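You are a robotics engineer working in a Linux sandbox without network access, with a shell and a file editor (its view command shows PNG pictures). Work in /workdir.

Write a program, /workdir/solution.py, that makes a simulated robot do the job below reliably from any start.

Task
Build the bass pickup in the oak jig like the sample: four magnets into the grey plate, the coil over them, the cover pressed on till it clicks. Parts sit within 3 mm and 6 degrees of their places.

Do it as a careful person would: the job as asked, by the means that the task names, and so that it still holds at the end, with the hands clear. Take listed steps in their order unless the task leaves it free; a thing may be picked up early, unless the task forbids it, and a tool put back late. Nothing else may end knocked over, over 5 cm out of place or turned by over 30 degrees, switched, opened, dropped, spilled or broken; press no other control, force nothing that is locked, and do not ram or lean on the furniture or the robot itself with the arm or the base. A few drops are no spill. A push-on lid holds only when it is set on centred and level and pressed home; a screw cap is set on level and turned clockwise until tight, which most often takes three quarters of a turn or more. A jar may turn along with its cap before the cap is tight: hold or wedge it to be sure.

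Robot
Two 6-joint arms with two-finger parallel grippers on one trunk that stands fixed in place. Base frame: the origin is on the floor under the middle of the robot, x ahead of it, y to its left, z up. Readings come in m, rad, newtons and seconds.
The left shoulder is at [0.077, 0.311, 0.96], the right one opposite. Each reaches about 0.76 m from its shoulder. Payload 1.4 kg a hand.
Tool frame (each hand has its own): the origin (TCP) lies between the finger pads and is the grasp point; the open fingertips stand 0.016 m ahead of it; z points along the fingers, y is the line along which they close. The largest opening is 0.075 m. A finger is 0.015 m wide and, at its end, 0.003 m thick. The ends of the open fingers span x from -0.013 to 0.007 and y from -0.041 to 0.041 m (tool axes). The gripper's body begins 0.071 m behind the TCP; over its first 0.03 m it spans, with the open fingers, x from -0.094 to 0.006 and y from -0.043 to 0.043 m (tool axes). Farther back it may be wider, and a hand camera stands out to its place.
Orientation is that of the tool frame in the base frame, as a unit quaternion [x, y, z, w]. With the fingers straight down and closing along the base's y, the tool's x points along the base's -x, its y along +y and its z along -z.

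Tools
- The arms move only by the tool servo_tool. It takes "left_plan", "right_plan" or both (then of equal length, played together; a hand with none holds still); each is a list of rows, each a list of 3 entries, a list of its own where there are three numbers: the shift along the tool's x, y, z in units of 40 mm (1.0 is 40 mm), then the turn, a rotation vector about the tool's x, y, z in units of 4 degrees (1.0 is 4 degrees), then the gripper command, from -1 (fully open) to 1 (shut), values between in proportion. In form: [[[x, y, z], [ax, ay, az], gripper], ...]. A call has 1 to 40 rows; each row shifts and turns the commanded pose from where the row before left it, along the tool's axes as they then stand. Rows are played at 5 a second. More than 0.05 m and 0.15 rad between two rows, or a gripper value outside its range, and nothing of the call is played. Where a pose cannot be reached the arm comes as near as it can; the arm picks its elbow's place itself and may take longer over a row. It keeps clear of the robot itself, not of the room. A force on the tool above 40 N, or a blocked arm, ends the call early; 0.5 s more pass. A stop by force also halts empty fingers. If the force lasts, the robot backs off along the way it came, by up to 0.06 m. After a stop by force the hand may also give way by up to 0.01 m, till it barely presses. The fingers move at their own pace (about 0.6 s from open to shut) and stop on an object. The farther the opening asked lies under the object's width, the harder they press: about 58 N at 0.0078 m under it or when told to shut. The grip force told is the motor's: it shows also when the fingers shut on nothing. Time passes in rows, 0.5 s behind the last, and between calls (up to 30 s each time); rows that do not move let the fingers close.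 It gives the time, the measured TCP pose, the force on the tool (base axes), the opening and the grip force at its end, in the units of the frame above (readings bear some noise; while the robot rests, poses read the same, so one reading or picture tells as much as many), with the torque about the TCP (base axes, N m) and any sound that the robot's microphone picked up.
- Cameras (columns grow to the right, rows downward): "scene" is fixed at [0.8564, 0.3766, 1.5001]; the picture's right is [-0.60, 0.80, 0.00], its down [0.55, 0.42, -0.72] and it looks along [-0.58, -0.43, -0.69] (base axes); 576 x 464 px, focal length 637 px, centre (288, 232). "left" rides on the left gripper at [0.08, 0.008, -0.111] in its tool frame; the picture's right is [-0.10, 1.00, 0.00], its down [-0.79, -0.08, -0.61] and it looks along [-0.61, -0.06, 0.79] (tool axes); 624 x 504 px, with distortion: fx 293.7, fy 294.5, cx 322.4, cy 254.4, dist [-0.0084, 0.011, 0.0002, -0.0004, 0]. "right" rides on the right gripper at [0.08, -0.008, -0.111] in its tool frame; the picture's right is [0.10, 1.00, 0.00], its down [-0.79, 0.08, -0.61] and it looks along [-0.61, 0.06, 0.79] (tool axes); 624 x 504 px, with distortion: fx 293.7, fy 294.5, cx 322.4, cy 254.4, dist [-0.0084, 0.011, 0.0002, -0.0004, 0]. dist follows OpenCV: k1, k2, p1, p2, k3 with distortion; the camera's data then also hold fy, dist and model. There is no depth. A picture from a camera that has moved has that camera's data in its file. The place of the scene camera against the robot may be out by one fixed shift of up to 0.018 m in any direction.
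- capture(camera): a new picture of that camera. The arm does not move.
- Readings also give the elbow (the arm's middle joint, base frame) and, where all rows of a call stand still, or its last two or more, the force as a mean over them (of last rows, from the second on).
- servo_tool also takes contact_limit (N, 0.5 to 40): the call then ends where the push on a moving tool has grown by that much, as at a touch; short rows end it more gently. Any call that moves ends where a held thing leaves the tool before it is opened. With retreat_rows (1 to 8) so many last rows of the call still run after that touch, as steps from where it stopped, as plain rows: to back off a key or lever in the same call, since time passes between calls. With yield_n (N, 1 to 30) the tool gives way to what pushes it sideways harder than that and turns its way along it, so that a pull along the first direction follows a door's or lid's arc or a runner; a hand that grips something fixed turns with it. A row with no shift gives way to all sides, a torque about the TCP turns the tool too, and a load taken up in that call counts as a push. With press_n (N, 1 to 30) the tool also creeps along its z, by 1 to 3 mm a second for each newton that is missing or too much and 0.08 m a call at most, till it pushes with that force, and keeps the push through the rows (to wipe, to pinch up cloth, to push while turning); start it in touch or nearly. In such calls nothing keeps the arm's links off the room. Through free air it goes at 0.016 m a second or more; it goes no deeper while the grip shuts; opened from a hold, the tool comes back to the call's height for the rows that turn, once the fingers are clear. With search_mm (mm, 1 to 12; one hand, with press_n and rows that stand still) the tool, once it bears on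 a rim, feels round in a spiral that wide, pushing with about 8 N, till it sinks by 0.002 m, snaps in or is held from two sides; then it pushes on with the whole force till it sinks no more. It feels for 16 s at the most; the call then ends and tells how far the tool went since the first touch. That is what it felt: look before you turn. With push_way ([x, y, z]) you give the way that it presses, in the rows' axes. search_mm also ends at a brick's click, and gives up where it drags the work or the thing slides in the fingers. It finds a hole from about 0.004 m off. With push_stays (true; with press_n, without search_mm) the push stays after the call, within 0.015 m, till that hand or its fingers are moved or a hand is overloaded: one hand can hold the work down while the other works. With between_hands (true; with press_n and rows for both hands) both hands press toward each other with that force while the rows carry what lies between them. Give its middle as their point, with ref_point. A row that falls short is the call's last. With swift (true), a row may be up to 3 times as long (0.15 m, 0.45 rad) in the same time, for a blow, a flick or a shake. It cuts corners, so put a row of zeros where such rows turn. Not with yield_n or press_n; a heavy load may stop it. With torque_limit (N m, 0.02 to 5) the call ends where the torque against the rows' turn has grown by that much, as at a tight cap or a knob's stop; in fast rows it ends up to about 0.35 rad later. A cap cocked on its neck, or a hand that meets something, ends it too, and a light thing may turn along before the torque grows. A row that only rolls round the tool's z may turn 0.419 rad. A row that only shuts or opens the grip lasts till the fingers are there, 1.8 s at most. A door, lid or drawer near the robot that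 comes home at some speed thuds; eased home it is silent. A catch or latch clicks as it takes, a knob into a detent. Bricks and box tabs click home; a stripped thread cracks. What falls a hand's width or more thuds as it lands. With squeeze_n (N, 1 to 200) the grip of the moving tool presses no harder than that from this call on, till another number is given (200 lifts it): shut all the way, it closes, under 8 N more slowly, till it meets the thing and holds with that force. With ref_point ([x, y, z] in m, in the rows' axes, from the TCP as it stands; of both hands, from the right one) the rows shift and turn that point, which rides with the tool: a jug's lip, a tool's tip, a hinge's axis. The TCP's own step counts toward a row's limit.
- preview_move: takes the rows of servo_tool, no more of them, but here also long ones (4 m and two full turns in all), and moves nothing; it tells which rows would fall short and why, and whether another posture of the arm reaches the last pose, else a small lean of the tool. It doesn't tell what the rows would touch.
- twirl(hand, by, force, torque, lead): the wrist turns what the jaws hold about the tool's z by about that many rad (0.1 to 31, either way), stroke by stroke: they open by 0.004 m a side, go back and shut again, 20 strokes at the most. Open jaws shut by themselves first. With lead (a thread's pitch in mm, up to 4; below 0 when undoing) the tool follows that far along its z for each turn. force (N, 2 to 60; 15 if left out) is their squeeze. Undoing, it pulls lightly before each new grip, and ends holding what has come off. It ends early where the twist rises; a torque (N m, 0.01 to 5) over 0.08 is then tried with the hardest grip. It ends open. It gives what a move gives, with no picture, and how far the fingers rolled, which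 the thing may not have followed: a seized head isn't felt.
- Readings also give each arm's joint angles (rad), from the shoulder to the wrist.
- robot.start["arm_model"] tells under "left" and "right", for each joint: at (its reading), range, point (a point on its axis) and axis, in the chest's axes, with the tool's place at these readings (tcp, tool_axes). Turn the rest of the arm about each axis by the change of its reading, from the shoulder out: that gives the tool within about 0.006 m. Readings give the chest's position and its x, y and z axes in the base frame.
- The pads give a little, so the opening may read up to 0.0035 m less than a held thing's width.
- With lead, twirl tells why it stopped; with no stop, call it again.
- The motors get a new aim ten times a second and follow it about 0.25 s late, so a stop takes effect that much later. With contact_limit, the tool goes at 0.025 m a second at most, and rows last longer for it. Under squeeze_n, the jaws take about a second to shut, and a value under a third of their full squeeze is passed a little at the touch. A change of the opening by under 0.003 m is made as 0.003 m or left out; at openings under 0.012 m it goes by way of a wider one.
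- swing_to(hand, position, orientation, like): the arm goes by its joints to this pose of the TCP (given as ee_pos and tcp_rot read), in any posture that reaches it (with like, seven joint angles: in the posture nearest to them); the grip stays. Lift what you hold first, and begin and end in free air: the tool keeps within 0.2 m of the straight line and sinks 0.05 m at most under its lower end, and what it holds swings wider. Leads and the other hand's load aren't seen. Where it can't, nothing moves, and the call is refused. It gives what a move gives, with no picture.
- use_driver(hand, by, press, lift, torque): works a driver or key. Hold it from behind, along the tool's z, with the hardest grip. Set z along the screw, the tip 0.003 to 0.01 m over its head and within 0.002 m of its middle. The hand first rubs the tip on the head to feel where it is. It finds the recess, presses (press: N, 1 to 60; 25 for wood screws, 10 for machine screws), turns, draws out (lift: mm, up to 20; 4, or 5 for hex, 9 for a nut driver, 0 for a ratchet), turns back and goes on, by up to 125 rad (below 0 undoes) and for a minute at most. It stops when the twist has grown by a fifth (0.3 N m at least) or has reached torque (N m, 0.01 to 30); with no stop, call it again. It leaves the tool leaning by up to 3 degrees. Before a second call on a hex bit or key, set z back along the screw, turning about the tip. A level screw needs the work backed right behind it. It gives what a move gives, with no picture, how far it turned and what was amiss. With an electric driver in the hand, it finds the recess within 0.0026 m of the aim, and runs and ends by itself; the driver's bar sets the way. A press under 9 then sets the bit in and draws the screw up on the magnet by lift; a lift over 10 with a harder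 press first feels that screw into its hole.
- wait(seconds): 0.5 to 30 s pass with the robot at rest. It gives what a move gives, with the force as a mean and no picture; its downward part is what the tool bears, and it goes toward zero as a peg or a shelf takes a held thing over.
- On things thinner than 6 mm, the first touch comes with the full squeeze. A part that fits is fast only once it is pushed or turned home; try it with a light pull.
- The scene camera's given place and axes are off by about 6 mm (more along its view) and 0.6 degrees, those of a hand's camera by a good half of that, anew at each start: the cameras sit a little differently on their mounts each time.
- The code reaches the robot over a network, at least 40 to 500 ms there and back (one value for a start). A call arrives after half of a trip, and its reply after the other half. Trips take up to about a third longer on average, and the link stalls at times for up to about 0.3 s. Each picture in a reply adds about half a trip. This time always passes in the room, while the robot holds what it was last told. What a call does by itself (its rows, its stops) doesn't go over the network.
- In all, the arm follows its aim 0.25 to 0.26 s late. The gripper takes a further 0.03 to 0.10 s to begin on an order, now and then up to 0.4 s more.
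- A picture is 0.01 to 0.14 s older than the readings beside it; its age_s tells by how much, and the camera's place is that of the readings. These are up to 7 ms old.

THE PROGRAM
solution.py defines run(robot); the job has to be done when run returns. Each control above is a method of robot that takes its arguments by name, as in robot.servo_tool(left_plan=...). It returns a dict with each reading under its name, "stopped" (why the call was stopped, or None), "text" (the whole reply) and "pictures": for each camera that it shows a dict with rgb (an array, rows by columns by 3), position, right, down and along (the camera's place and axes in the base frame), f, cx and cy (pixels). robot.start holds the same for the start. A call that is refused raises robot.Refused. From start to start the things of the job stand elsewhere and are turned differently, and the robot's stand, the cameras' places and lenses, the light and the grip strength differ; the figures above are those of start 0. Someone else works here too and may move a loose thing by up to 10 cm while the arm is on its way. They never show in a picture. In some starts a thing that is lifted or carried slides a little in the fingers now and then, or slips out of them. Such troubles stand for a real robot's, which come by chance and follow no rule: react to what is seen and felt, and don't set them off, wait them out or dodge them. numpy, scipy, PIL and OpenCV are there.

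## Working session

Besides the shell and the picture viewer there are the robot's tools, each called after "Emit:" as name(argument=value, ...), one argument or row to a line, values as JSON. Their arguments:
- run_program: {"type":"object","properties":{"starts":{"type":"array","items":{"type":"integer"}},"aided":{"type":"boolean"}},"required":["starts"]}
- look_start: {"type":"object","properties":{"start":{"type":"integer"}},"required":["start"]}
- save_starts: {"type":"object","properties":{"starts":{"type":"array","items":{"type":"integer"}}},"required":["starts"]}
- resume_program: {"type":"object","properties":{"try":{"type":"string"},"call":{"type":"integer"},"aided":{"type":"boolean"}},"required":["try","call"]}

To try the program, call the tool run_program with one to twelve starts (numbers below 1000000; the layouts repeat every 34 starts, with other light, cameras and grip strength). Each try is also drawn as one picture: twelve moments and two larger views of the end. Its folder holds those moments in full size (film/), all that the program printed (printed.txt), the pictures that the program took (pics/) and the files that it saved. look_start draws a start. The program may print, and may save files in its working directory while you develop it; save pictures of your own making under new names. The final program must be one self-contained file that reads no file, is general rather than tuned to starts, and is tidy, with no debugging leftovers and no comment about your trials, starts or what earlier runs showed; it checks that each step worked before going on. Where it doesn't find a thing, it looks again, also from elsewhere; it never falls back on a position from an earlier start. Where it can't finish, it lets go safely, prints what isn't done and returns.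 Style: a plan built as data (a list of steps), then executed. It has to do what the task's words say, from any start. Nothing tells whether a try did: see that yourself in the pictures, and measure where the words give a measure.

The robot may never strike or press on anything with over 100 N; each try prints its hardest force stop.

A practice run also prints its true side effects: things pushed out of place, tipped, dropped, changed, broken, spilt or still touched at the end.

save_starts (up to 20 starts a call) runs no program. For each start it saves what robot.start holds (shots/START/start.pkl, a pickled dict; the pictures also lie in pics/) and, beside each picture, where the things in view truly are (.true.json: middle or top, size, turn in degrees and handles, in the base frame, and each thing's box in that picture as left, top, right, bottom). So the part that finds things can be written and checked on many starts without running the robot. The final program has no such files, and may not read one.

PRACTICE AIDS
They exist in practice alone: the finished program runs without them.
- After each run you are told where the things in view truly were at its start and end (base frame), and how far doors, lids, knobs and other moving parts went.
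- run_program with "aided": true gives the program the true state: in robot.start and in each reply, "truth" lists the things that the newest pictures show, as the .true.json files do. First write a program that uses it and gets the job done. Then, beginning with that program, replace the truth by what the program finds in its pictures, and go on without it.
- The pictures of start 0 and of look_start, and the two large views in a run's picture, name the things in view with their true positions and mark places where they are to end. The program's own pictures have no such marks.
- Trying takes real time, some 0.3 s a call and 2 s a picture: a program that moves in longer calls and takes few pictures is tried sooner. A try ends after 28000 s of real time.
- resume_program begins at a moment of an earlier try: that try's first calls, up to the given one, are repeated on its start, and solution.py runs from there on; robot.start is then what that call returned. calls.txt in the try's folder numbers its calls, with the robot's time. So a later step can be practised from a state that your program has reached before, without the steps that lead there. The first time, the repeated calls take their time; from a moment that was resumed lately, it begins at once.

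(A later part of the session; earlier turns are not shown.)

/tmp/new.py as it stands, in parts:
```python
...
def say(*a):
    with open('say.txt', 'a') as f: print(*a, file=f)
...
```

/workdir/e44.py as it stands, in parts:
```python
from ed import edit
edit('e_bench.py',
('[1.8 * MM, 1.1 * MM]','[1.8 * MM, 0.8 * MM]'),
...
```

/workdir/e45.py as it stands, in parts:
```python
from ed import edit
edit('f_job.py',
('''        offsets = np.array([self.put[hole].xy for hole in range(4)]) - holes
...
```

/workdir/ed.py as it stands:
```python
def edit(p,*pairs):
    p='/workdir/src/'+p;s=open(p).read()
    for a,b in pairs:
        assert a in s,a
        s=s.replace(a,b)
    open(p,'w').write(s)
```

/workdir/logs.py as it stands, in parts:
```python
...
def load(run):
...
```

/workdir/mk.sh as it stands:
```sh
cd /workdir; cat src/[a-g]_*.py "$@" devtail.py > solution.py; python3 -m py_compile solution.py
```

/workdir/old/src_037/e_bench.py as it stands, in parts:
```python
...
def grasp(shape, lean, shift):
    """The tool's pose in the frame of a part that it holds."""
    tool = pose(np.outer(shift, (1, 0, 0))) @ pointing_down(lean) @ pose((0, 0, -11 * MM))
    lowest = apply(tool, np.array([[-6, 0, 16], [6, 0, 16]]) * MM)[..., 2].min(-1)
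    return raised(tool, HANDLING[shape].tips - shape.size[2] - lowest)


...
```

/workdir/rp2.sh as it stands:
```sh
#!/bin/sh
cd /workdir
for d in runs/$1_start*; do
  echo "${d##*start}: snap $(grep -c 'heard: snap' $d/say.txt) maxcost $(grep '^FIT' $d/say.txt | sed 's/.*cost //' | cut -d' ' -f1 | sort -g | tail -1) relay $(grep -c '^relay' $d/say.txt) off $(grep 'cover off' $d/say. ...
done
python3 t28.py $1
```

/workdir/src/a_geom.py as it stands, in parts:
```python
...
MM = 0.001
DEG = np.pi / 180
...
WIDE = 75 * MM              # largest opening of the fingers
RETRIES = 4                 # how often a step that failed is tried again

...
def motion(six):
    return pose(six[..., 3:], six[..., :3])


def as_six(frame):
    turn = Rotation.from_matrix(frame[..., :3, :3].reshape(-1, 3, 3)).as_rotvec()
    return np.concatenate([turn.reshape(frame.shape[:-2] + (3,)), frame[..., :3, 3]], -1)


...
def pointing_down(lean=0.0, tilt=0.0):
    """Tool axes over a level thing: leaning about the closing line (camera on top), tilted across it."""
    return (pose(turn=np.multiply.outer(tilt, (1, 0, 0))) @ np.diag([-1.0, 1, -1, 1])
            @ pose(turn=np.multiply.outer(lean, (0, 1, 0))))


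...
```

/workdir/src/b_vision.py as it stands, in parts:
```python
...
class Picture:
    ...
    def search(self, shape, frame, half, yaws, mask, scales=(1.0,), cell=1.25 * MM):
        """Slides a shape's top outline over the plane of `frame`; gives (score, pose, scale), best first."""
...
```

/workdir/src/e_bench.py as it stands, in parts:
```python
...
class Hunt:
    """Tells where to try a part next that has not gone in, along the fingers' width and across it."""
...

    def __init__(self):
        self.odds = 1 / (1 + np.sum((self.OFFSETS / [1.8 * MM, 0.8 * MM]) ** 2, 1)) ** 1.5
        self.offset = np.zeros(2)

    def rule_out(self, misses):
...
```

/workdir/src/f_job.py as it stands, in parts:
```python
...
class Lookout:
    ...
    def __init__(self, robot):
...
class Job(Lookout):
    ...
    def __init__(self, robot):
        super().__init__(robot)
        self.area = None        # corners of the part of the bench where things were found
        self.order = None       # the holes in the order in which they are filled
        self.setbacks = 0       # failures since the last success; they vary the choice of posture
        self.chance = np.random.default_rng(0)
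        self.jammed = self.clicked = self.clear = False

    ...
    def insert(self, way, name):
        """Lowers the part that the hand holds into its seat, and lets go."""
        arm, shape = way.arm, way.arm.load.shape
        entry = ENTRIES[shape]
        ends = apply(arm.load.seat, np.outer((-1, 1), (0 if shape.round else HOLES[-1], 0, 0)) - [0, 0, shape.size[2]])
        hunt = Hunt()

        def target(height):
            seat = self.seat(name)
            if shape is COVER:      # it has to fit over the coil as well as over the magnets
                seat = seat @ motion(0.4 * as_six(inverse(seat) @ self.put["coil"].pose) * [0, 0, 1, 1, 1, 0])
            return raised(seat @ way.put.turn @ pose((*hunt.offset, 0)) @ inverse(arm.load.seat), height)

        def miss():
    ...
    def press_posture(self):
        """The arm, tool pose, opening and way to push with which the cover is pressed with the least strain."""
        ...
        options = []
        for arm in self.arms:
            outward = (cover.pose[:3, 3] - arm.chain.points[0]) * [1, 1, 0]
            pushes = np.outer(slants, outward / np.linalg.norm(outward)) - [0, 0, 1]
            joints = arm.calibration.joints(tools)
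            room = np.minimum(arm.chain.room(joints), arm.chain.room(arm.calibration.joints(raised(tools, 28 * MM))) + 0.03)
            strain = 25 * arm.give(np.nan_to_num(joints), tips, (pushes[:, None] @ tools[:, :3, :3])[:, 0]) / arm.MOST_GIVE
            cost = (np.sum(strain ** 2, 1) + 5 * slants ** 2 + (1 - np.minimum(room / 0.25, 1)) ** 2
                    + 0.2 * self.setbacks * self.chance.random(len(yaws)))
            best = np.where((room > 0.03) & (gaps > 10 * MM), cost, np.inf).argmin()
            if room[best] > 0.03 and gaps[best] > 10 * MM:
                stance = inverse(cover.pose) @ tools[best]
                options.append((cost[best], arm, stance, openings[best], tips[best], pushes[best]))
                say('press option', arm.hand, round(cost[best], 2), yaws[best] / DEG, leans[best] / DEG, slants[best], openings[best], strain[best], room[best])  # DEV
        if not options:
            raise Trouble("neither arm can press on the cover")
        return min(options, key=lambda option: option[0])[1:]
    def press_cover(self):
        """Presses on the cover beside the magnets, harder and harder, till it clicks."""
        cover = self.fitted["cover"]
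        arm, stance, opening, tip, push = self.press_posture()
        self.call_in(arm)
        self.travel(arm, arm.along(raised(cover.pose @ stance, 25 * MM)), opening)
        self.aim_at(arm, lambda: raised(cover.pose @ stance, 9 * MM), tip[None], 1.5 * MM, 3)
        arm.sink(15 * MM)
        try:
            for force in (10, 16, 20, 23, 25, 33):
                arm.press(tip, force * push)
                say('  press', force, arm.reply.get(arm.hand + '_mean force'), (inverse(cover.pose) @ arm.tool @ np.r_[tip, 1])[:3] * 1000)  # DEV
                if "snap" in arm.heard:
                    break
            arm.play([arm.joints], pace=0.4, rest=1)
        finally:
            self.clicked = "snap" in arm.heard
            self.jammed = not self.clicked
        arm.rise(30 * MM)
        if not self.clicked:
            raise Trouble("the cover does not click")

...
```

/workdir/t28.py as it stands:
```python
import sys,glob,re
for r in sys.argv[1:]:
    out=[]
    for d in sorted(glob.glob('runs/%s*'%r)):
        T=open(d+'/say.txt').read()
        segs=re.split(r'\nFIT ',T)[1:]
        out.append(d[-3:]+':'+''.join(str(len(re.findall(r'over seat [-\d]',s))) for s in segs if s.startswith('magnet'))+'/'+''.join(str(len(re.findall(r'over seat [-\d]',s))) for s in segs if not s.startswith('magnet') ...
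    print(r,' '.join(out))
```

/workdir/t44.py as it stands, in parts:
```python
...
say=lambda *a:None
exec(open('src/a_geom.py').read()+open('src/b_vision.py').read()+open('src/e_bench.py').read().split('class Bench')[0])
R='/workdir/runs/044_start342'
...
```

Emit:
run_program(
  starts=[342],
  aided=true,
)

```text
start 342: the program ran to its end; ended at 15 s after 9 calls; force stops 0; side effects: none; picture: runs/050_start342/film.png
truly, at the start (base frame, m): copper coil middle [0.556, 0.178, 0.806], turned 14.0 degrees; rod magnet middle [0.484, 0.166, 0.81], turned -90.0 degrees; rod magnet middle [0.422, 0.052, 0.81], turned 74.0 degrees; rod magnet middle [0.396, -0.105, 0.81], turned 89.0 degrees; rod magnet middle [0.419, -0.047, 0.81], turned -42.0 degrees; black pickup cover middle [0.413, 0.147, 0.808], turned 40.0 degrees; mounted sample pickup middle [0.53, -0.15, 0.814], turned -90.0 degrees; grey bobbin plate middle [0.535, 0.0, 0.817], turned -90.0 degrees; ink pad lid middle [0.635, -0.065, 0.814], turned to -0.0 degrees (shut 0.0, open 115.0); black ink pad middle [0.637, -0.065, 0.806], turned -90.0 degrees
truly, at the end (base frame, m): copper coil middle [0.556, 0.178, 0.806], turned 14.0 degrees; rod magnet middle [0.484, 0.166, 0.81], turned -90.0 degrees; rod magnet middle [0.422, 0.052, 0.81], turned 74.0 degrees; rod magnet middle [0.396, -0.105, 0.81], turned 89.0 degrees; rod magnet middle [0.419, -0.047, 0.81], turned -42.0 degrees; black pickup cover middle [0.413, 0.147, 0.808], turned 40.0 degrees; mounted sample pickup middle [0.53, -0.15, 0.814], turned -90.0 degrees; grey bobbin plate middle [0.535, 0.0, 0.817], turned -90.0 degrees; ink pad lid middle [0.635, -0.065, 0.814], turned to -0.0 degrees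 (shut 0.0, open 115.0); black ink pad middle [0.637, -0.065, 0.806], turned -90.0 degrees
truly, parts that move: ink pad lid turns from 0 (shut) to 115 (open) degrees: -0 at the start, -0 to -0 on the way, -0 at the end
trouble the right arm was stopped on its way [-0.13 -0.11  2.24  0.98  1.3   0.91] [-0.13 -0.11  2.24  0.98  1.3   0.91]
trouble the right arm was stopped on its way [-0.13 -0.1   2.24  0.99  1.3   0.91] [-0.13 -0.1   2.24  0.98  1.3   0.91]
ok [-0.13 -0.14  2.15  1.11  1.3   0.91]
```

```bash
cd /workdir && sh mk.sh && cp solution.py old/sol_051.py
```

```text
(no output)
```

Emit:
run_program(
  starts=[348,349,350,351,352,353,354,355],
)

```text
start 348: the program ran to its end; ended at 949 s after 536 calls; force stops 0; side effects: none; picture: runs/051_start348/film.png
truly, at the start (base frame, m): copper coil middle [0.498, 0.141, 0.806], turned 48.0 degrees; rod magnet middle [0.524, 0.043, 0.81], turned -168.0 degrees; rod magnet middle [0.397, 0.037, 0.81], turned -35.0 degrees; rod magnet middle [0.509, 0.206, 0.81], turned 53.0 degrees; rod magnet middle [0.401, 0.108, 0.81], turned 170.0 degrees; black pickup cover middle [0.408, -0.064, 0.808], turned 63.0 degrees; mounted sample pickup middle [0.53, -0.2, 0.814], turned -90.0 degrees; grey bobbin plate middle [0.535, -0.05, 0.817], turned -90.0 degrees; ink pad lid middle [0.635, -0.115, 0.814], turned to -0.0 degrees (shut 0.0, open 115.0); mahogany offcut middle [0.73, -0.24, 0.822], turned -90.0 degrees; rubber stamp middle [0.65, -0.01, 0.839], turned -90.0 degrees
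truly, at the end (base frame, m): rod magnet middle [0.536, -0.021, 0.826], turned 164.0 degrees; rod magnet middle [0.536, -0.04, 0.826], turned 85.0 degrees; rod magnet middle [0.536, -0.077, 0.826], turned 167.0 degrees; rod magnet middle [0.536, -0.059, 0.826], turned 138.0 degrees; black pickup cover middle [0.536, -0.05, 0.829], turned 90.0 degrees
truly, parts that move: ink pad lid turns from 0 (shut) to 115 (open) degrees: -0 at the start, -0 to -0 on the way, -0 at the end; control plate volume knob turns from 0 (shut) to 300 (open) degrees: 0 at the start, 0 to 0 on the way, 0 at the end; control plate tone knob turns from 0 (shut) to 300 (open) degrees: 0 at the start, 0 to 0 on the way, 0 at the end
Trouble: the magnet does not go in

start 349: the program ran to its end; ended at 795 s after 463 calls; force stops 0; side effects: none; picture: runs/051_start349/film.png
truly, at the start (base frame, m): copper coil middle [0.543, 0.237, 0.806], turned -154.0 degrees; rod magnet middle [0.404, -0.062, 0.81], turned 158.0 degrees; rod magnet middle [0.464, -0.081, 0.81], turned -164.0 degrees; rod magnet middle [0.588, 0.142, 0.81], turned 65.0 degrees; rod magnet middle [0.466, 0.174, 0.81], turned -27.0 degrees; black pickup cover middle [0.423, 0.06, 0.808], turned 60.0 degrees; mounted sample pickup middle [0.53, -0.1, 0.814], turned -90.0 degrees; grey bobbin plate middle [0.535, 0.05, 0.817], turned -90.0 degrees; mahogany offcut middle [0.73, -0.14, 0.822], turned -90.0 degrees; ink pad lid middle [0.635, -0.015, 0.814], turned to -0.0 degrees (shut 0.0, open 115.0); black ink pad middle [0.637, -0.015, 0.806], turned -90.0 degrees; rubber stamp middle [0.65, 0.09, 0.839], turned -90.0 degrees
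truly, at the end (base frame, m): copper coil middle [0.535, 0.048, 0.827], turned 91.0 degrees; rod magnet middle [0.535, 0.04, 0.826], turned -125.0 degrees; rod magnet middle [0.535, 0.059, 0.826], turned 170.0 degrees; rod magnet middle [0.535, 0.021, 0.826], turned -16.0 degrees; rod magnet middle [0.535, 0.078, 0.826], turned -46.0 degrees; black pickup cover middle [0.535, 0.05, 0.829], turned 91.0 degrees
truly, parts that move: ink pad lid turns from 0 (shut) to 115 (open) degrees: -0 at the start, -0 to -0 on the way, -0 at the end

start 350: the program ran to its end; ended at 732 s after 409 calls; force stops 0; side effects: none; picture: runs/051_start350/film.png
truly, at the start (base frame, m): copper coil middle [0.496, -0.058, 0.806], turned -82.0 degrees; rod magnet middle [0.491, -0.13, 0.81], turned 52.0 degrees; rod magnet middle [0.513, 0.151, 0.81], turned -5.0 degrees; rod magnet middle [0.482, 0.011, 0.81], turned 166.0 degrees; rod magnet middle [0.542, 0.184, 0.81], turned 116.0 degrees; black pickup cover middle [0.46, 0.128, 0.808], turned -97.0 degrees; grey bobbin plate middle [0.585, -0.05, 0.817], turned -90.0 degrees; mounted sample pickup middle [0.58, -0.2, 0.814], turned -90.0 degrees
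truly, at the end (base frame, m): copper coil middle [0.585, -0.05, 0.827], turned -90.0 degrees; rod magnet middle [0.585, -0.04, 0.826], turned 120.0 degrees; rod magnet middle [0.585, -0.059, 0.826], turned 24.0 degrees; rod magnet middle [0.586, -0.022, 0.826], turned 135.0 degrees; rod magnet middle [0.586, -0.078, 0.826], turned -56.0 degrees; black pickup cover middle [0.585, -0.05, 0.829], turned -90.0 degrees
truly, parts that move: ink pad lid turns from 0 (shut) to 115 (open) degrees: -0 at the start, -0 to -0 on the way, -0 at the end

start 351: the program ran to its end; ended at 758 s after 401 calls; force stops 0; side effects: none; picture: runs/051_start351/film.png
truly, at the start (base frame, m): copper coil middle [0.361, -0.045, 0.806], turned -68.0 degrees; rod magnet middle [0.466, 0.167, 0.81], turned 126.0 degrees; rod magnet middle [0.37, 0.103, 0.81], turned 46.0 degrees; rod magnet middle [0.321, 0.122, 0.81], turned 81.0 degrees; rod magnet middle [0.406, -0.213, 0.81], turned -103.0 degrees; black pickup cover middle [0.352, -0.225, 0.808], turned 95.0 degrees; grey bobbin plate middle [0.485, -0.1, 0.817], turned -90.0 degrees; mounted sample pickup middle [0.48, -0.25, 0.814], turned -90.0 degrees; ink pad lid middle [0.585, -0.165, 0.814], turned to -0.0 degrees (shut 0.0, open 115.0); black ink pad middle [0.587, -0.165, 0.806], turned -90.0 degrees; rubber stamp middle [0.6, -0.06, 0.839], turned -90.0 degrees; white index card middle [0.63, 0.26, 0.8], turned -90.0 degrees
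truly, at the end (base frame, m): copper coil middle [0.485, -0.099, 0.827], turned -91.0 degrees; rod magnet middle [0.485, -0.128, 0.826], turned 162.0 degrees; rod magnet middle [0.485, -0.109, 0.826], turned 162.0 degrees; rod magnet middle [0.485, -0.09, 0.826], turned -166.0 degrees; rod magnet middle [0.485, -0.071, 0.826], turned -79.0 degrees; black pickup cover middle [0.485, -0.1, 0.829], turned 89.0 degrees; mounted sample pickup middle [0.48, -0.25, 0.814], turned -90.0 degrees
truly, parts that move: ink pad lid turns from 0 (shut) to 115 (open) degrees: -0 at the start, -0 to -0 on the way, -0 at the end; control plate volume knob turns from 0 (shut) to 300 (open) degrees: 0 at the start, 0 to 0 on the way, 0 at the end; control plate tone knob turns from 0 (shut) to 300 (open) degrees: 0 at the start, 0 to 0 on the way, 0 at the end

start 352: the program ran to its end; ended at 758 s after 505 calls; force stops 0; side effects: none; picture: runs/051_start352/film.png
truly, at the start (base frame, m): copper coil middle [0.415, -0.199, 0.806], turned 61.0 degrees; rod magnet middle [0.472, 0.011, 0.81], turned -140.0 degrees; rod magnet middle [0.441, -0.102, 0.81], turned -175.0 degrees; rod magnet middle [0.462, -0.043, 0.81], turned -125.0 degrees; rod magnet middle [0.471, 0.063, 0.81], turned 156.0 degrees; black pickup cover middle [0.521, 0.112, 0.808], turned -170.0 degrees; mounted sample pickup middle [0.53, -0.2, 0.814], turned -90.0 degrees; grey bobbin plate middle [0.535, -0.05, 0.817], turned -90.0 degrees; ink pad lid middle [0.635, -0.115, 0.814], turned to -0.0 degrees (shut 0.0, open 115.0); black ink pad middle [0.637, -0.115, 0.806], turned -90.0 degrees; white index card middle [0.68, 0.31, 0.8], turned -90.0 degrees
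truly, at the end (base frame, m): copper coil middle [0.537, -0.048, 0.827], turned -90.0 degrees; rod magnet middle [0.536, -0.059, 0.826], turned -18.0 degrees; rod magnet middle [0.536, -0.04, 0.826], turned -45.0 degrees; rod magnet middle [0.536, -0.021, 0.826], turned -83.0 degrees; rod magnet middle [0.536, -0.078, 0.826], turned -165.0 degrees; black pickup cover middle [0.535, -0.05, 0.829], turned -90.0 degrees
truly, parts that move: ink pad lid turns from 0 (shut) to 115 (open) degrees: -0 at the start, -0 to -0 on the way, -0 at the end

start 353: the program ran to its end; ended at 530 s after 314 calls; force stops 0; side effects: none; picture: runs/051_start353/film.png
truly, at the start (base frame, m): copper coil middle [0.394, -0.102, 0.806], turned -118.0 degrees; rod magnet middle [0.374, -0.023, 0.81], turned -64.0 degrees; rod magnet middle [0.44, 0.001, 0.81], turned 58.0 degrees; rod magnet middle [0.393, -0.19, 0.81], turned 10.0 degrees; rod magnet middle [0.495, -0.013, 0.81], turned -159.0 degrees; black pickup cover middle [0.384, 0.072, 0.808], turned 23.0 degrees; grey bobbin plate middle [0.485, -0.1, 0.817], turned -90.0 degrees; mounted sample pickup middle [0.48, -0.25, 0.814], turned -90.0 degrees; ink pad lid middle [0.585, -0.165, 0.814], turned to -0.0 degrees (shut 0.0, open 115.0); black ink pad middle [0.587, -0.165, 0.806], turned -90.0 degrees; rubber stamp middle [0.6, -0.06, 0.839], turned -90.0 degrees; white index card middle [0.63, 0.26, 0.8], turned -90.0 degrees
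truly, at the end (base frame, m): copper coil middle [0.486, -0.099, 0.827], turned -90.0 degrees; rod magnet middle [0.486, -0.09, 0.826], turned -96.0 degrees; rod magnet middle [0.485, -0.109, 0.826], turned 44.0 degrees; rod magnet middle [0.485, -0.071, 0.826], turned 48.0 degrees; rod magnet middle [0.485, -0.128, 0.826], turned -26.0 degrees; black pickup cover middle [0.485, -0.1, 0.829], turned 90.0 degrees; mounted sample pickup middle [0.48, -0.25, 0.814], turned -90.0 degrees
truly, parts that move: ink pad lid turns from 0 (shut) to 115 (open) degrees: -0 at the start, -0 to -0 on the way, -0 at the end

start 354: the program ran to its end; ended at 899 s after 544 calls; force stops 0; side effects: none; picture: runs/051_start354/film.png
truly, at the start (base frame, m): copper coil middle [0.466, 0.069, 0.806], turned -87.0 degrees; rod magnet middle [0.359, -0.181, 0.81], turned 135.0 degrees; rod magnet middle [0.356, 0.041, 0.81], turned 11.0 degrees; rod magnet middle [0.336, -0.151, 0.81], turned -104.0 degrees; rod magnet middle [0.397, -0.051, 0.81], turned 72.0 degrees; black pickup cover middle [0.364, 0.158, 0.808], turned -44.0 degrees; grey bobbin plate middle [0.485, -0.1, 0.817], turned -90.0 degrees; mounted sample pickup middle [0.48, -0.25, 0.814], turned -90.0 degrees; ink pad lid middle [0.585, -0.165, 0.814], turned to -0.0 degrees (shut 0.0, open 115.0); black ink pad middle [0.587, -0.165, 0.806], turned -90.0 degrees; rubber stamp middle [0.6, -0.06, 0.839], turned -90.0 degrees
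truly, at the end (base frame, m): copper coil middle [0.485, -0.1, 0.827], turned -90.0 degrees; rod magnet middle [0.485, -0.09, 0.826], turned -15.0 degrees; rod magnet middle [0.485, -0.128, 0.826], turned 148.0 degrees; rod magnet middle [0.485, -0.071, 0.826], turned -45.0 degrees; rod magnet middle [0.485, -0.109, 0.826], turned -139.0 degrees; black pickup cover middle [0.485, -0.1, 0.829], turned 90.0 degrees; mounted sample pickup middle [0.48, -0.25, 0.814], turned -90.0 degrees
truly, parts that move: ink pad lid turns from 0 (shut) to 115 (open) degrees: -0 at the start, -0 to -0 on the way, -0 at the end; control plate volume knob turns from 0 (shut) to 300 (open) degrees: 0 at the start, 0 to 0 on the way, 0 at the end
Trouble: the coil does not go in

start 355: the program ran to its end; ended at 1119 s after 812 calls; force stops 0; side effects: none; picture: runs/051_start355/film.png
truly, at the start (base frame, m): copper coil middle [0.498, 0.3, 0.806], turned 28.0 degrees; rod magnet middle [0.43, 0.196, 0.81], turned -28.0 degrees; rod magnet middle [0.439, -0.056, 0.81], turned -123.0 degrees; rod magnet middle [0.546, 0.17, 0.81], turned -124.0 degrees; rod magnet middle [0.49, 0.135, 0.81], turned 164.0 degrees; black pickup cover middle [0.464, 0.063, 0.808], turned -84.0 degrees; mounted sample pickup middle [0.53, -0.1, 0.814], turned -90.0 degrees; mahogany offcut middle [0.73, -0.14, 0.822], turned -90.0 degrees; ink pad lid middle [0.635, -0.015, 0.814], turned to -0.0 degrees (shut 0.0, open 115.0); black ink pad middle [0.637, -0.015, 0.806], turned -90.0 degrees; grey bobbin plate middle [0.535, 0.05, 0.817], turned -90.0 degrees; rubber stamp middle [0.65, 0.09, 0.839], turned -90.0 degrees; white index card middle [0.68, 0.41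, 0.8], turned -90.0 degrees
truly, at the end (base frame, m): copper coil middle [0.536, 0.048, 0.827], turned -89.0 degrees; rod magnet middle [0.536, 0.059, 0.826], turned -27.0 degrees; rod magnet middle [0.536, 0.021, 0.826], turned -84.0 degrees; rod magnet middle [0.536, 0.077, 0.826], turned -135.0 degrees; rod magnet middle [0.536, 0.04, 0.826], turned 74.0 degrees; black pickup cover middle [0.536, 0.05, 0.829], turned -89.0 degrees
truly, parts that move: ink pad lid turns from 0 (shut) to 115 (open) degrees: -0 at the start, -0 to -0 on the way, -0 at the end; control plate tone knob turns from 0 (shut) to 300 (open) degrees: 0 at the start, 0 to 0 on the way, 0 at the end
Trouble: the left arm was stopped on its way
Trouble: the cover is not centred on the magnets
Trouble: the cover is not centred on the magnets
```

```bash
cd /workdir && cat > tries.sh <<'E'
for d in runs/$1_start*; do echo "${d##*start}: $(grep -E '^(STRAIGHTEN|TROUBLE|FIT|  over seat)' $d/say.txt | awk '/^FIT/{printf " |%s %s%s:",substr($2,1,3),substr($4,1,1),$10;next}/over seat/{printf " %.0f",$3;next}{printf " !%s",$1}')"; done
E
sh tries.sh 051; ./rp2.sh 051 | head -8; grep -B7 -m1 '^TROUBLE the left' runs/051_start355/say.txt | cut -c1-250
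```

```text
348:  |mag l-30: -0 |mag r30: -1 |mag r30: 5 5 -0 |mag l-40: 4 6 6 6 6 6 !TROUBLE |mag r25: 1 |coi r-40: 17 18 3 |cov r-40: 2
349:  |mag l20: 4 -1 |mag l-35: -1 |mag r-40: -1 |mag l-40: 1 |coi l-35: 14 2 |cov l-35: 17 2 13 14 14 2 |cov l-40: 3
350:  |mag l-40: 5 -0 |mag r-40: -0 |mag r-40: -0 |mag r-40: -0 |coi r30: 0 |cov r-40: 1 1
351:  |mag r10: 4 -1 |mag r10: 4 -2 |mag r15: 4 -0 |mag r-40: 5 5 -0 |coi r0: 0 |cov r0: 2
352:  |mag l-30: -0 |mag r30: -0 |mag r30: -0 |mag r-25: 5 5 4 4 4 -0 |coi r20: 0 |cov r-40: 10 3 4 2
353:  |mag r10: -1 |mag r10: -1 |mag r10: 0 |mag r15: 5 -0 |coi r0: 0 |cov r-10: 1
354:  |mag r10: -1 |mag r10: -0 |mag r10: -0 |mag r10: 4 1 |coi r-25: 16 16 16 16 16 16 !TROUBLE |coi r0: 2 |cov r5: 16 15 6
355:  |mag l-25: 0 |mag l-30: -1 |mag l30: 5 8 -1 |mag l30: -0 |coi l-35: 1 |cov l-35: 3 4 4 14 3 !TROUBLE |cov l-40: 13 12 13 2 !TROUBLE |cov l-35: 1 !TROUBLE |cov l-35: 11 2 2 13 12 1
348: snap 1 maxcost 2.06 relay 0 off 0.9  press 23 the magnet does not go in;
349: snap 1 maxcost 1.57 relay 0 off 2.7 0.7 0.7 0.7  press 23 
350: snap 1 maxcost 2.16 relay 1 off 0.8  press 23 
351: snap 1 maxcost 0.69 relay 0 off 0.9  press 23 
352: snap 1 maxcost 0.97 relay 0 off 1.0  press 20 
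353: snap 1 maxcost 0.07 relay 0 off 0.9  press 23 
354: snap 1 maxcost 0.89 relay 0 off 1.0  press 25 the coil does not go in;
355: snap 1 maxcost 0.99 relay 0 off 0.4 3.2 3.1 2.5 2.8 0.2 0.2 0.2  press 23 the left arm was stopped on its way;the cover is not centred on the magnets;the cover is not centred on the magnets;
  press 20 [-2.71, 1.56, 19.38] [-3.87  0.49 -4.52]
   #466 t=703.1 servo l 7  [0.5338, 0.0409, 0.8525] F [-7.4, 3.5, 21.2] op 0.0351 0.8 
  press 23 [-6.8, 4.2, 21.46] [-2.16  0.13 -5.8 ]
   #467 t=705.2 servo l 7  [0.5337, 0.0413, 0.8512] F [-4.1, 1.6, 24.6] op 0.0351 0.2 
  press 25 [-3.04, 1.34, 24.95] [-1.61  0.5  -7.38]
   #468 t=706.8 servo l 7  [0.5353, 0.0422, 0.8582] F [-2.4, 2.5, 2.5] op 0.0348 0.0 stopped in row 6 (left hand): the arm was blocked (hand on something o stops so far: 1 stopped in row 6 (left hand): the arm was blocked (hand on something outside);
   #469 t=707.6 swing l 0  [0.5358, 0.0424, 0.8599] F [4.8, -2.3, 0.3] op 0.0351 0.0  stops so far: 1
TROUBLE the left arm was stopped on its wayException ignored on flushing sys.stdout:
BrokenPipeError: [Errno 32] Broken pipe
```

```bash
cd /workdir && f(){ awk -v k=$2 '/^FIT/{n++} n>=k' runs/051_start$1/say.txt | grep -E '^(FIT|  seat|  over seat|TROUBLE|  fitted (co|cov)|  cover off|press option|  press )' | sed 's/\(\.[0-9][0-9]\)[0-9]*/\1/g' | cut -c1-130 | head -$3; }; f 348 4 9; f 354 5 12; f 355 6 44
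```

```text
FIT magnet 0 left cost 2.06 -0.12 1.12 lean -40 yaws 0 -79 tilt 0 0 0.02 0.02
  seat [-4.23 -0.99 -1.56 -1.21 -1.49  0.96]
  over seat 3.51 [-0.42  1.33  3.52] [0. 0.] 1.4
  over seat 6.02 [ 4.27 -2.63  6.03] [0.8 0. ] 5.0
  over seat 5.91 [ 0.4  -1.32  5.92] [0.8 0. ] 1.4
  over seat 6.03 [ 1.76 -1.06  6.04] [0.2 0.2] 2.1
  over seat 6.13 [ 1.11 -0.59  6.14] [0.2 0.2] 1.3
  over seat 6.17 [ 4.02 -2.49  6.17] [-3.2  0.2] 4.7
TROUBLE the magnet does not go in
FIT coil coil right cost 0.31 0.03 -0.12 lean -25 yaws 91 88 tilt 0 0 0.03 0.03
  seat [-1.23  3.64 -1.22 -0.1  -0.61  0.84]
  over seat 15.86 [ 0.84 -0.59 15.86] [0. 0.] 1.1
  over seat 16.10 [ 0.08 -0.84 16.1 ] [1.  0.2] 0.9
  over seat 15.70 [-0.3   0.44 15.7 ] [2. 0.] 0.6
  over seat 16.11 [-0.41  0.39 16.12] [-2.2  0.2] 0.6
  over seat 15.81 [-0.53 -0.54 15.81] [ 1.6 -1. ] 0.8
  over seat 16.06 [ 0.91 -0.01 16.07] [-3.2 -0.6] 0.9
TROUBLE the coil does not go in
FIT coil coil right cost -0.02 -0.05 -0.08 lean 0 yaws 0 88 tilt 0 0 0.03 0.03
  seat [-3.23  1.3  -5.33  0.62 -0.2  -0.93]
  over seat 1.72 [-1.17 -0.3   1.72] [0. 0.] 1.3
FIT cover cover left cost 0.53 -0.11 -0.06 lean -35 yaws -85 -90 tilt 0 0 0.04 0.04
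  seat [-3.9   0.02  1.56 -0.85  0.95  0.25]
  over seat 2.52 [0.71 1.33 2.52] [0. 0.] 1.5
  over seat 3.76 [ 0.9  -1.05  3.77] [0. 0.] 1.4
  over seat 3.59 [ 1.23 -1.53  3.59] [0. 0.] 2.0
  over seat 14.47 [ 0.35 -0.96 14.47] [0. 0.] 1.1
  over seat 2.75 [0.59 0.13 2.75] [-1.  0.] 0.7
  fitted coil True [-1.88 -0.51 12.  ] 0.6
  fitted cover True [-0.49 -0.44 17.  ] 0.7
  cover off 0.39
press option right 1.63 285.0 -32.0 0.2 0.03 [ 0.    0.93  0.48  0.51 -0.14  0.03] 0.19
press option left 1.11 270.0 -24.0 0.2 0.03 [ 0.01  0.85  0.42 -0.02 -0.09  0.03] 0.27
  press 10 [-2.37, 1.65, 9.17] [-2.43 -0.23 -1.84]
  press 16 [-6.3, 3.62, 14.03] [-3.06  0.59 -3.41]
  press 20 [-2.71, 1.56, 19.38] [-3.87  0.49 -4.52]
  press 23 [-6.8, 4.2, 21.46] [-2.16  0.13 -5.8 ]
  press 25 [-3.04, 1.34, 24.95] [-1.61  0.5  -7.38]
TROUBLE the left arm was stopped on its way
FIT cover cover left cost 0.84 -0.07 -0.08 lean -40 yaws -93 -90 tilt 0 0 0.04 0.04
  seat [-2.01 -3.54 -0.15 -0.   -0.02 -0.01]
  over seat 12.86 [ 0.2   0.23 12.87] [0. 0.] 0.3
  over seat 12.11 [ 1.04 -1.34 12.12] [1.6 0. ] 1.7
  over seat 12.73 [ 1.33 -1.12 12.74] [-2.  0.] 1.8
  over seat 2.39 [ 1.23 -1.24  2.39] [ 1.8 -0.2] 1.8
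  fitted coil True [-1.95 -0.58 12.  ] 0.6
  fitted cover True [-3.83 -1.2  17.  ] 0.6
  cover off 3.24
TROUBLE the cover is not centred on the magnets
  cover off 3.10
FIT cover cover left cost 0.99 -0.04 -0.06 lean -35 yaws -90 -90 tilt 0 0 0.04 0.04
  seat [ 1.09 -5.88  6.01 -0.64  2.21 -0.1 ]
  over seat 1.39 [ 0.09 -0.99  1.39] [0. 0.] 1.0
  fitted coil True [-2.05 -0.66 12.  ] 0.5
  fitted cover True [-3.35  0.28 17.  ] 0.3
  cover off 2.52
TROUBLE the cover is not centred on the magnets
  cover off 2.75
FIT cover cover left cost 0.95 -0.05 -0.06 lean -35 yaws -91 -90 tilt 0 0 0.04 0.04
  seat [-3.    4.03  2.32 -1.36 -0.2  -2.38]
  over seat 11.38 [ 1.04 -1.04 11.39] [0. 0.] 1.6
  over seat 1.87 [ 1.36 -0.66  1.88] [-0.8  0. ] 1.5
  over seat 2.18 [ 1.68 -0.95  2.18] [-0.8  0. ] 2.0
  over seat 12.61 [ 0.55 -0.21 12.62] [-0.8  0. ] 0.6
  over seat 11.98 [-0.68 -0.09 11.99] [ 2.  -0.4] 0.7
```

```bash
cd /workdir && cat > t51.py <<'E'
import sys,glob,re,os,numpy as np
np.set_printoptions(precision=1,suppress=True,linewidth=200)
V=lambda s:np.array([float(x) for x in s.split()])
R=[]
for pre in sys.argv[1:]:
  for d in sorted(glob.glob('runs/%s_*'%pre)):
    if not os.path.exists(d+'/say.txt'): continue
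    coil=None;mag={};cur=None;n=0
    for l in open(d+'/say.txt'):
        m=re.match(r'  fitted (\w+) \w+ \[([^]]*)\] (\S+)',l)
        if m:
            if m.group(1)=='coil': coil=np.r_[V(m.group(2))[:2],float(m.group(3))]
            elif m.group(1)=='cover':
                if cur and 'end' not in cur: cur['end']=V(m.group(2))[:2]-cur['mid']
            else: mag[m.group(1)]=V(m.group(2))[:2]
        if l.startswith('FIT'):
            cur=None
            if l.startswith('FIT cover'):
                mid=np.mean(list(mag.values()),0);cur=dict(run=d[5:8]+'_'+d[-3:],n=n,mid=mid,c=coil-np.r_[mid,0],lean=int(re.search(r'lean (\S+)',l).group(1)),t=[]);R.append(cur);n+=1
        if cur and l.startswith('  over seat'): cur['t'].append(round(float(l.split()[2])))
F=[r for r in R if r['n']==0 and r['t']]
for lo,hi in ((0,0.6),(0.6,1.2),(1.2,1.7),(1.7,9)):
    S=[r for r in F if lo<=abs(r['c'][0])<hi];E=np.array([r['end']*[np.sign(r['c'][0]),1] for r in S if 'end' in r])
    print('coil off %.1f-%.1f n %d first-rim-fail %d tries %.1f end along mean %.1f sd %.1f across sd %.1f reseated %d'%(lo,hi,len(S),sum(r['t'][0]>9 for r in S),np.mean([len(r['t']) for r in S]),E[:,0].mean(),E[:,0].std(),E[:,1].std(),sum(any(q['run']==r['run'] and q['n'] for q in R) for r in S)))
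for r in R:
    if r['n'] or len(r['t'])>2: print(r['run'],r['n'],r['lean'],r['c'],r['t'],r.get('end'))
E
python3 t51.py 036 037 040 042 043 045 047 048 051
```

```text
coil off 0.0-0.6 n 18 first-rim-fail 4 tries 1.5 end along mean -0.0 sd 0.6 across sd 0.4 reseated 0
coil off 0.6-1.2 n 24 first-rim-fail 6 tries 2.4 end along mean 0.3 sd 0.5 across sd 0.5 reseated 5
coil off 1.2-1.7 n 8 first-rim-fail 1 tries 2.1 end along mean 0.4 sd 0.9 across sd 0.4 reseated 2
coil off 1.7-9.0 n 1 first-rim-fail 1 tries 2.0 end along mean 0.2 sd 0.0 across sd 0.0 reseated 0
036_245 0 -40 [ 1.1 -0.4 -1. ] [12, 10, 16, 12, 11, 2, 2, 14, 17, 13] None
036_245 1 -25 [ 1.1 -0.4 -1. ] [2] [-1.1 -0.2]
036_275 0 -40 [ 0.8 -0.1 -1.2] [12, 12, 13, 13, 12, 12, 13, 13] None
036_275 1 -35 [ 0.8 -0.1 -1.2] [2] [-0.1 -0.5]
037_305 1 -15 [ 0.9 -0.3  0.2] [2] [-0.4  0.1]
040_313 0 -40 [ 0.8 -1.1 -0.6] [15, 17, 15, 13, 12, 13, 13, 2, 3, 11] None
040_313 1 -40 [ 0.8 -1.1 -0.6] [2] [ 0.3 -0.6]
042_327 0 30 [ 0.  -0.3  0.2] [17, 14, 1] [0.9 0.1]
042_328 1 15 [1.  0.2 0.2] [0] [ 0.5 -0.4]
043_336 0 35 [ 0.7  0.8 -0.1] [4, 4, 4, 3] [-0.2  0.6]
043_338 1 10 [ 1.1 -0.4  0.3] [1] [-0.  -0.1]
047_342 0 -40 [ 0.5  0.3 -0. ] [11, 2, 2, 2] [-0.   0.1]
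051_349 0 -35 [-1.3 -0.4  0.9] [17, 2, 13, 14, 14, 2] [-2.6  0.7]
051_349 1 -40 [-1.2 -0.4  0.9] [3] [-0.3  0.5]
051_352 0 -40 [ 0.7 -0.9  0.3] [10, 3, 4, 2] [ 0.2 -0.8]
051_354 0 5 [0.1 0.8 0.2] [16, 15, 6] [-0.8  0.2]
051_355 0 -35 [-1.2 -0.3  0.6] [3, 4, 4, 14, 3] [ 0.1 -0.3]
051_355 1 -40 [-1.2 -0.4  0.6] [13, 12, 13, 2] [-3.2 -1.1]
051_355 2 -35 [-1.2 -0.4  0.6] [1] [-2.6  0.4]
051_355 3 -35 [-1.1 -0.4  0.5] [11, 2, 2, 13, 12, 1] [0.1 0.1]
```

```bash
cd /workdir && cat > t52.py <<'E'
import sys,glob,re,os,pickle,numpy as np,logs
np.set_printoptions(precision=1,suppress=True,linewidth=200)
for pre in sys.argv[1:]:
  for d in sorted(glob.glob('runs/%s_*'%pre)):
    if not os.path.exists(d+'/log.stream') or not os.path.exists(d+'/say.txt'): continue
    st,L=logs.load(d[5:])
    if 'truth' not in st: continue
    last={};state=None;out=[]
    for l in open(d+'/say.txt'):
        m=re.match(r'   #(\d+) capture',l)
        if m:
            for t in L[int(m.group(1))-1][2].get('truth',[]): last[t['name']]=t
        if l.startswith('FIT'):
            state=l.startswith('FIT cover') and (float(re.search(r'yaws \S+ (\S+)',l).group(1)),l.split()[3][0]+re.search(r'lean (\S+)',l).group(1)+' t'+re.search(r'tilt \S+ (\S+)',l).group(1))
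        if state and l.startswith('  over seat') and float(l.split()[2])>9:
            a,b=last['black pickup cover'],last['copper coil'];y=np.radians(state[0])
            o=np.array([[np.cos(y),np.sin(y)],[-np.sin(y),np.cos(y)]])@(np.array(a['centre'][:2])-b['centre'][:2])*1000
            out.append('(%.0f,%.0f y%.0f t%d z%.0f)'%(*o,(a['yaw']-b['yaw']+90)%180-90,a['tilt'],a['centre'][2]*1000-829));s=state[1]
    if out: print(d[5:8],d[-3:],s,*out)
E
python3 t52.py 036 037 040 042 043 045 047 048
```

```text
036 245 l-40 t4 (3,-1 y0 t4 z12) (2,-2 y0 t4 z11) (5,0 y0 t5 z17) (2,2 y0 t5 z14) (2,0 y0 t4 z12) (0,-4 y0 t4 z14) (3,0 y0 t5 z17) (-3,-0 y-2 t5 z14)
036 275 r-40 t0 (2,1 y2 t0 z12) (1,0 y2 t0 z12) (3,0 y2 t1 z13) (-0,2 y3 t0 z13) (1,3 y3 t0 z12) (1,1 y2 t0 z12) (4,0 y2 t1 z12) (-2,3 y2 t0 z13)
040 308 r-40 t-4 (3,1 y-1 t4 z12)
040 309 r-40 t0 (2,1 y-1 t0 z12)
040 313 l-40 t4 (1,-0 y1 t4 z15) (2,-1 y1 t4 z17) (3,-1 y1 t4 z14) (3,-2 y1 t4 z12) (2,-1 y0 t4 z12) (2,-1 y1 t4 z12) (3,-2 y1 t4 z12) (1,-0 y0 t4 z11)
042 327 l30 t-8 (2,1 y0 t8 z19) (2,2 y0 t8 z15)
042 329 r15 t8 (-1,-1 y0 t7 z17)
043 335 l-20 t0 (2,0 y0 t0 z11)
047 342 r-40 t-4 (1,0 y0 t4 z11)
```

```bash
cd /workdir && python3 t49.py 036 037 040 042 043 045 047 048 >/dev/null && python3 - <<'P'
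import pickle,numpy as np
np.set_printoptions(precision=1,suppress=True,linewidth=200)
T=pickle.load(open('t49.pkl','rb'))
for part in ('magnet','coil','cover'):
    for lo,hi in ((-41,-37),(-37,-22),(-22,12),(12,41)):
        R=[t for t in T if t['part']==part and lo<t['lean']<hi];F=[t for t in R if t['n']==0];rim=[t for t in R if -2.5<=t['h']<3.5]
        if not F: continue
        A=np.array([t['aimed'] for t in F]);D=np.array([t['drift'] for t in rim] or [[0,0]]);E=np.array([t['end'] for t in rim if t['n']==0] or [[0,0]])
        print(part,lo,hi,'n',len(F),'first ok %.2f'%np.mean([t['h']<-2.5 for t in F]),'aimed',np.nanmean(A,0),np.nanstd(A,0),'| rim n',len(rim),'drift',D.mean(0),D.std(0),'| first-fail end',np.nanmean(E,0))
P
```

```text
magnet -41 -37 n 45 first ok 0.82 aimed [ 0.3 -0.1] [0.7 0.6] | rim n 9 drift [ 1.4 -1.2] [0.8 0.8] | first-fail end [ 2.5 -1.1]
magnet -37 -22 n 44 first ok 0.68 aimed [ 0.1 -0.1] [0.9 0.7] | rim n 24 drift [ 0.8 -0.2] [0.9 0.5] | first-fail end [ 1.2 -0.1]
magnet -22 12 n 57 first ok 0.72 aimed [0.2 0.1] [1.  0.6] | rim n 21 drift [-0.3  0. ] [0.3 0.6] | first-fail end [0.3 0.2]
magnet 12 41 n 50 first ok 0.62 aimed [0.1 0.2] [1.2 0.6] | rim n 41 drift [-0.6 -0.1] [0.7 0.9] | first-fail end [-0.6  0.5]
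coil -41 -37 n 13 first ok 0.54 aimed [0.8 0.3] [1.2 0.7] | rim n 15 drift [0.5 0.4] [0.3 1.1] | first-fail end [ 2.2 -0.2]
coil -37 -22 n 11 first ok 0.82 aimed [ 0.3 -0.3] [1.  0.8] | rim n 1 drift [ 0.1 -1.4] [0. 0.] | first-fail end [-1. -0.]
coil -22 12 n 16 first ok 0.69 aimed [-0.4  0.4] [1.1 0.7] | rim n 6 drift [ 0.3 -0.1] [0.5 0.7] | first-fail end [-0.2 -0. ]
coil 12 41 n 6 first ok 0.50 aimed [-0.3 -0.5] [1.4 1.3] | rim n 3 drift [-0.5  0.2] [0.2 1. ] | first-fail end [-0.5  1. ]
cover -41 -37 n 13 first ok 0.54 aimed [0.8 0.3] [1.1 0.7] | rim n 24 drift [ 0.4 -0.1] [1.1 0.7] | first-fail end [1.7 0.4]
cover -37 -22 n 4 first ok 1.00 aimed [-0.2  0.5] [0.8 1.5] | rim n 0 drift [0. 0.] [0. 0.] | first-fail end [0. 0.]
cover -22 12 n 18 first ok 0.94 aimed [ 0.3 -0.1] [0.9 0.7] | rim n 1 drift [0.2 0.5] [0. 0.] | first-fail end [ 0. -1.]
cover 12 41 n 14 first ok 0.86 aimed [-0.4 -0.5] [0.6 1. ] | rim n 2 drift [-0.2 -0.1] [0.1 0.5] | first-fail end [-2. -1.]
```

```bash
cd /workdir && cat > e46.py <<'E'
from ed import edit
edit('a_geom.py',('RETRIES = 4 ','RETRIES = 6 '))
edit('e_bench.py',
('''    def __init__(self):
        self.odds = 1 / (1 + np.sum((self.OFFSETS / [1.8 * MM, 0.8 * MM]) ** 2, 1)) ** 1.5
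        self.offset = np.zeros(2)
''','''    def __init__(self, grasp):
        self.offset = np.array([1.3 * MM * grasp[2, 0], 0])     # a hand that leans creeps on the way its fingers point
        self.odds = 1 / (1 + np.sum(((self.OFFSETS - self.offset) / [1.8 * MM, 0.8 * MM]) ** 2, 1)) ** 1.5
'''))
edit('f_job.py',
('hunt = Hunt()','hunt = Hunt(way.grasp)'),
('''        self.chance = np''','''        self.presses = 0        # how often the cover has been pressed
        self.chance = np'''),
('+ 0.2 * self.setbacks * self.chance.random(len(yaws)))','+ 0.3 * self.presses * self.chance.random(len(yaws)))'),
('''        arm, stance, opening, tip, push = self.press_posture()
''','''        arm, stance, opening, tip, push = self.press_posture()
        self.presses += 1
'''),
('* [0, 0, 1, 1, 1, 0])','* [0, 0, 0.6, 0.4, 0.6, 0])'),
('motion(0.4 * as_six(','motion(as_six('))
E
python3 e46.py && grep -n 'motion(as_six(' src/f_job.py && python3 - <<'P'
say=None
exec(open('/workdir/src/a_geom.py').read())
g=pointing_down(-40*DEG);print('grasp[2,0]',g[2,0],'fingers point',g[:3,2])
P
sh mk.sh && cp solution.py old/sol_052.py
```

```text
504:                seat = seat @ motion(as_six(inverse(seat) @ self.put["coil"].pose) * [0, 0, 0.6, 0.4, 0.6, 0])
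grasp[2,0] -0.6427876096865394 fingers point [ 0.64278761  0.         -0.76604444]
```

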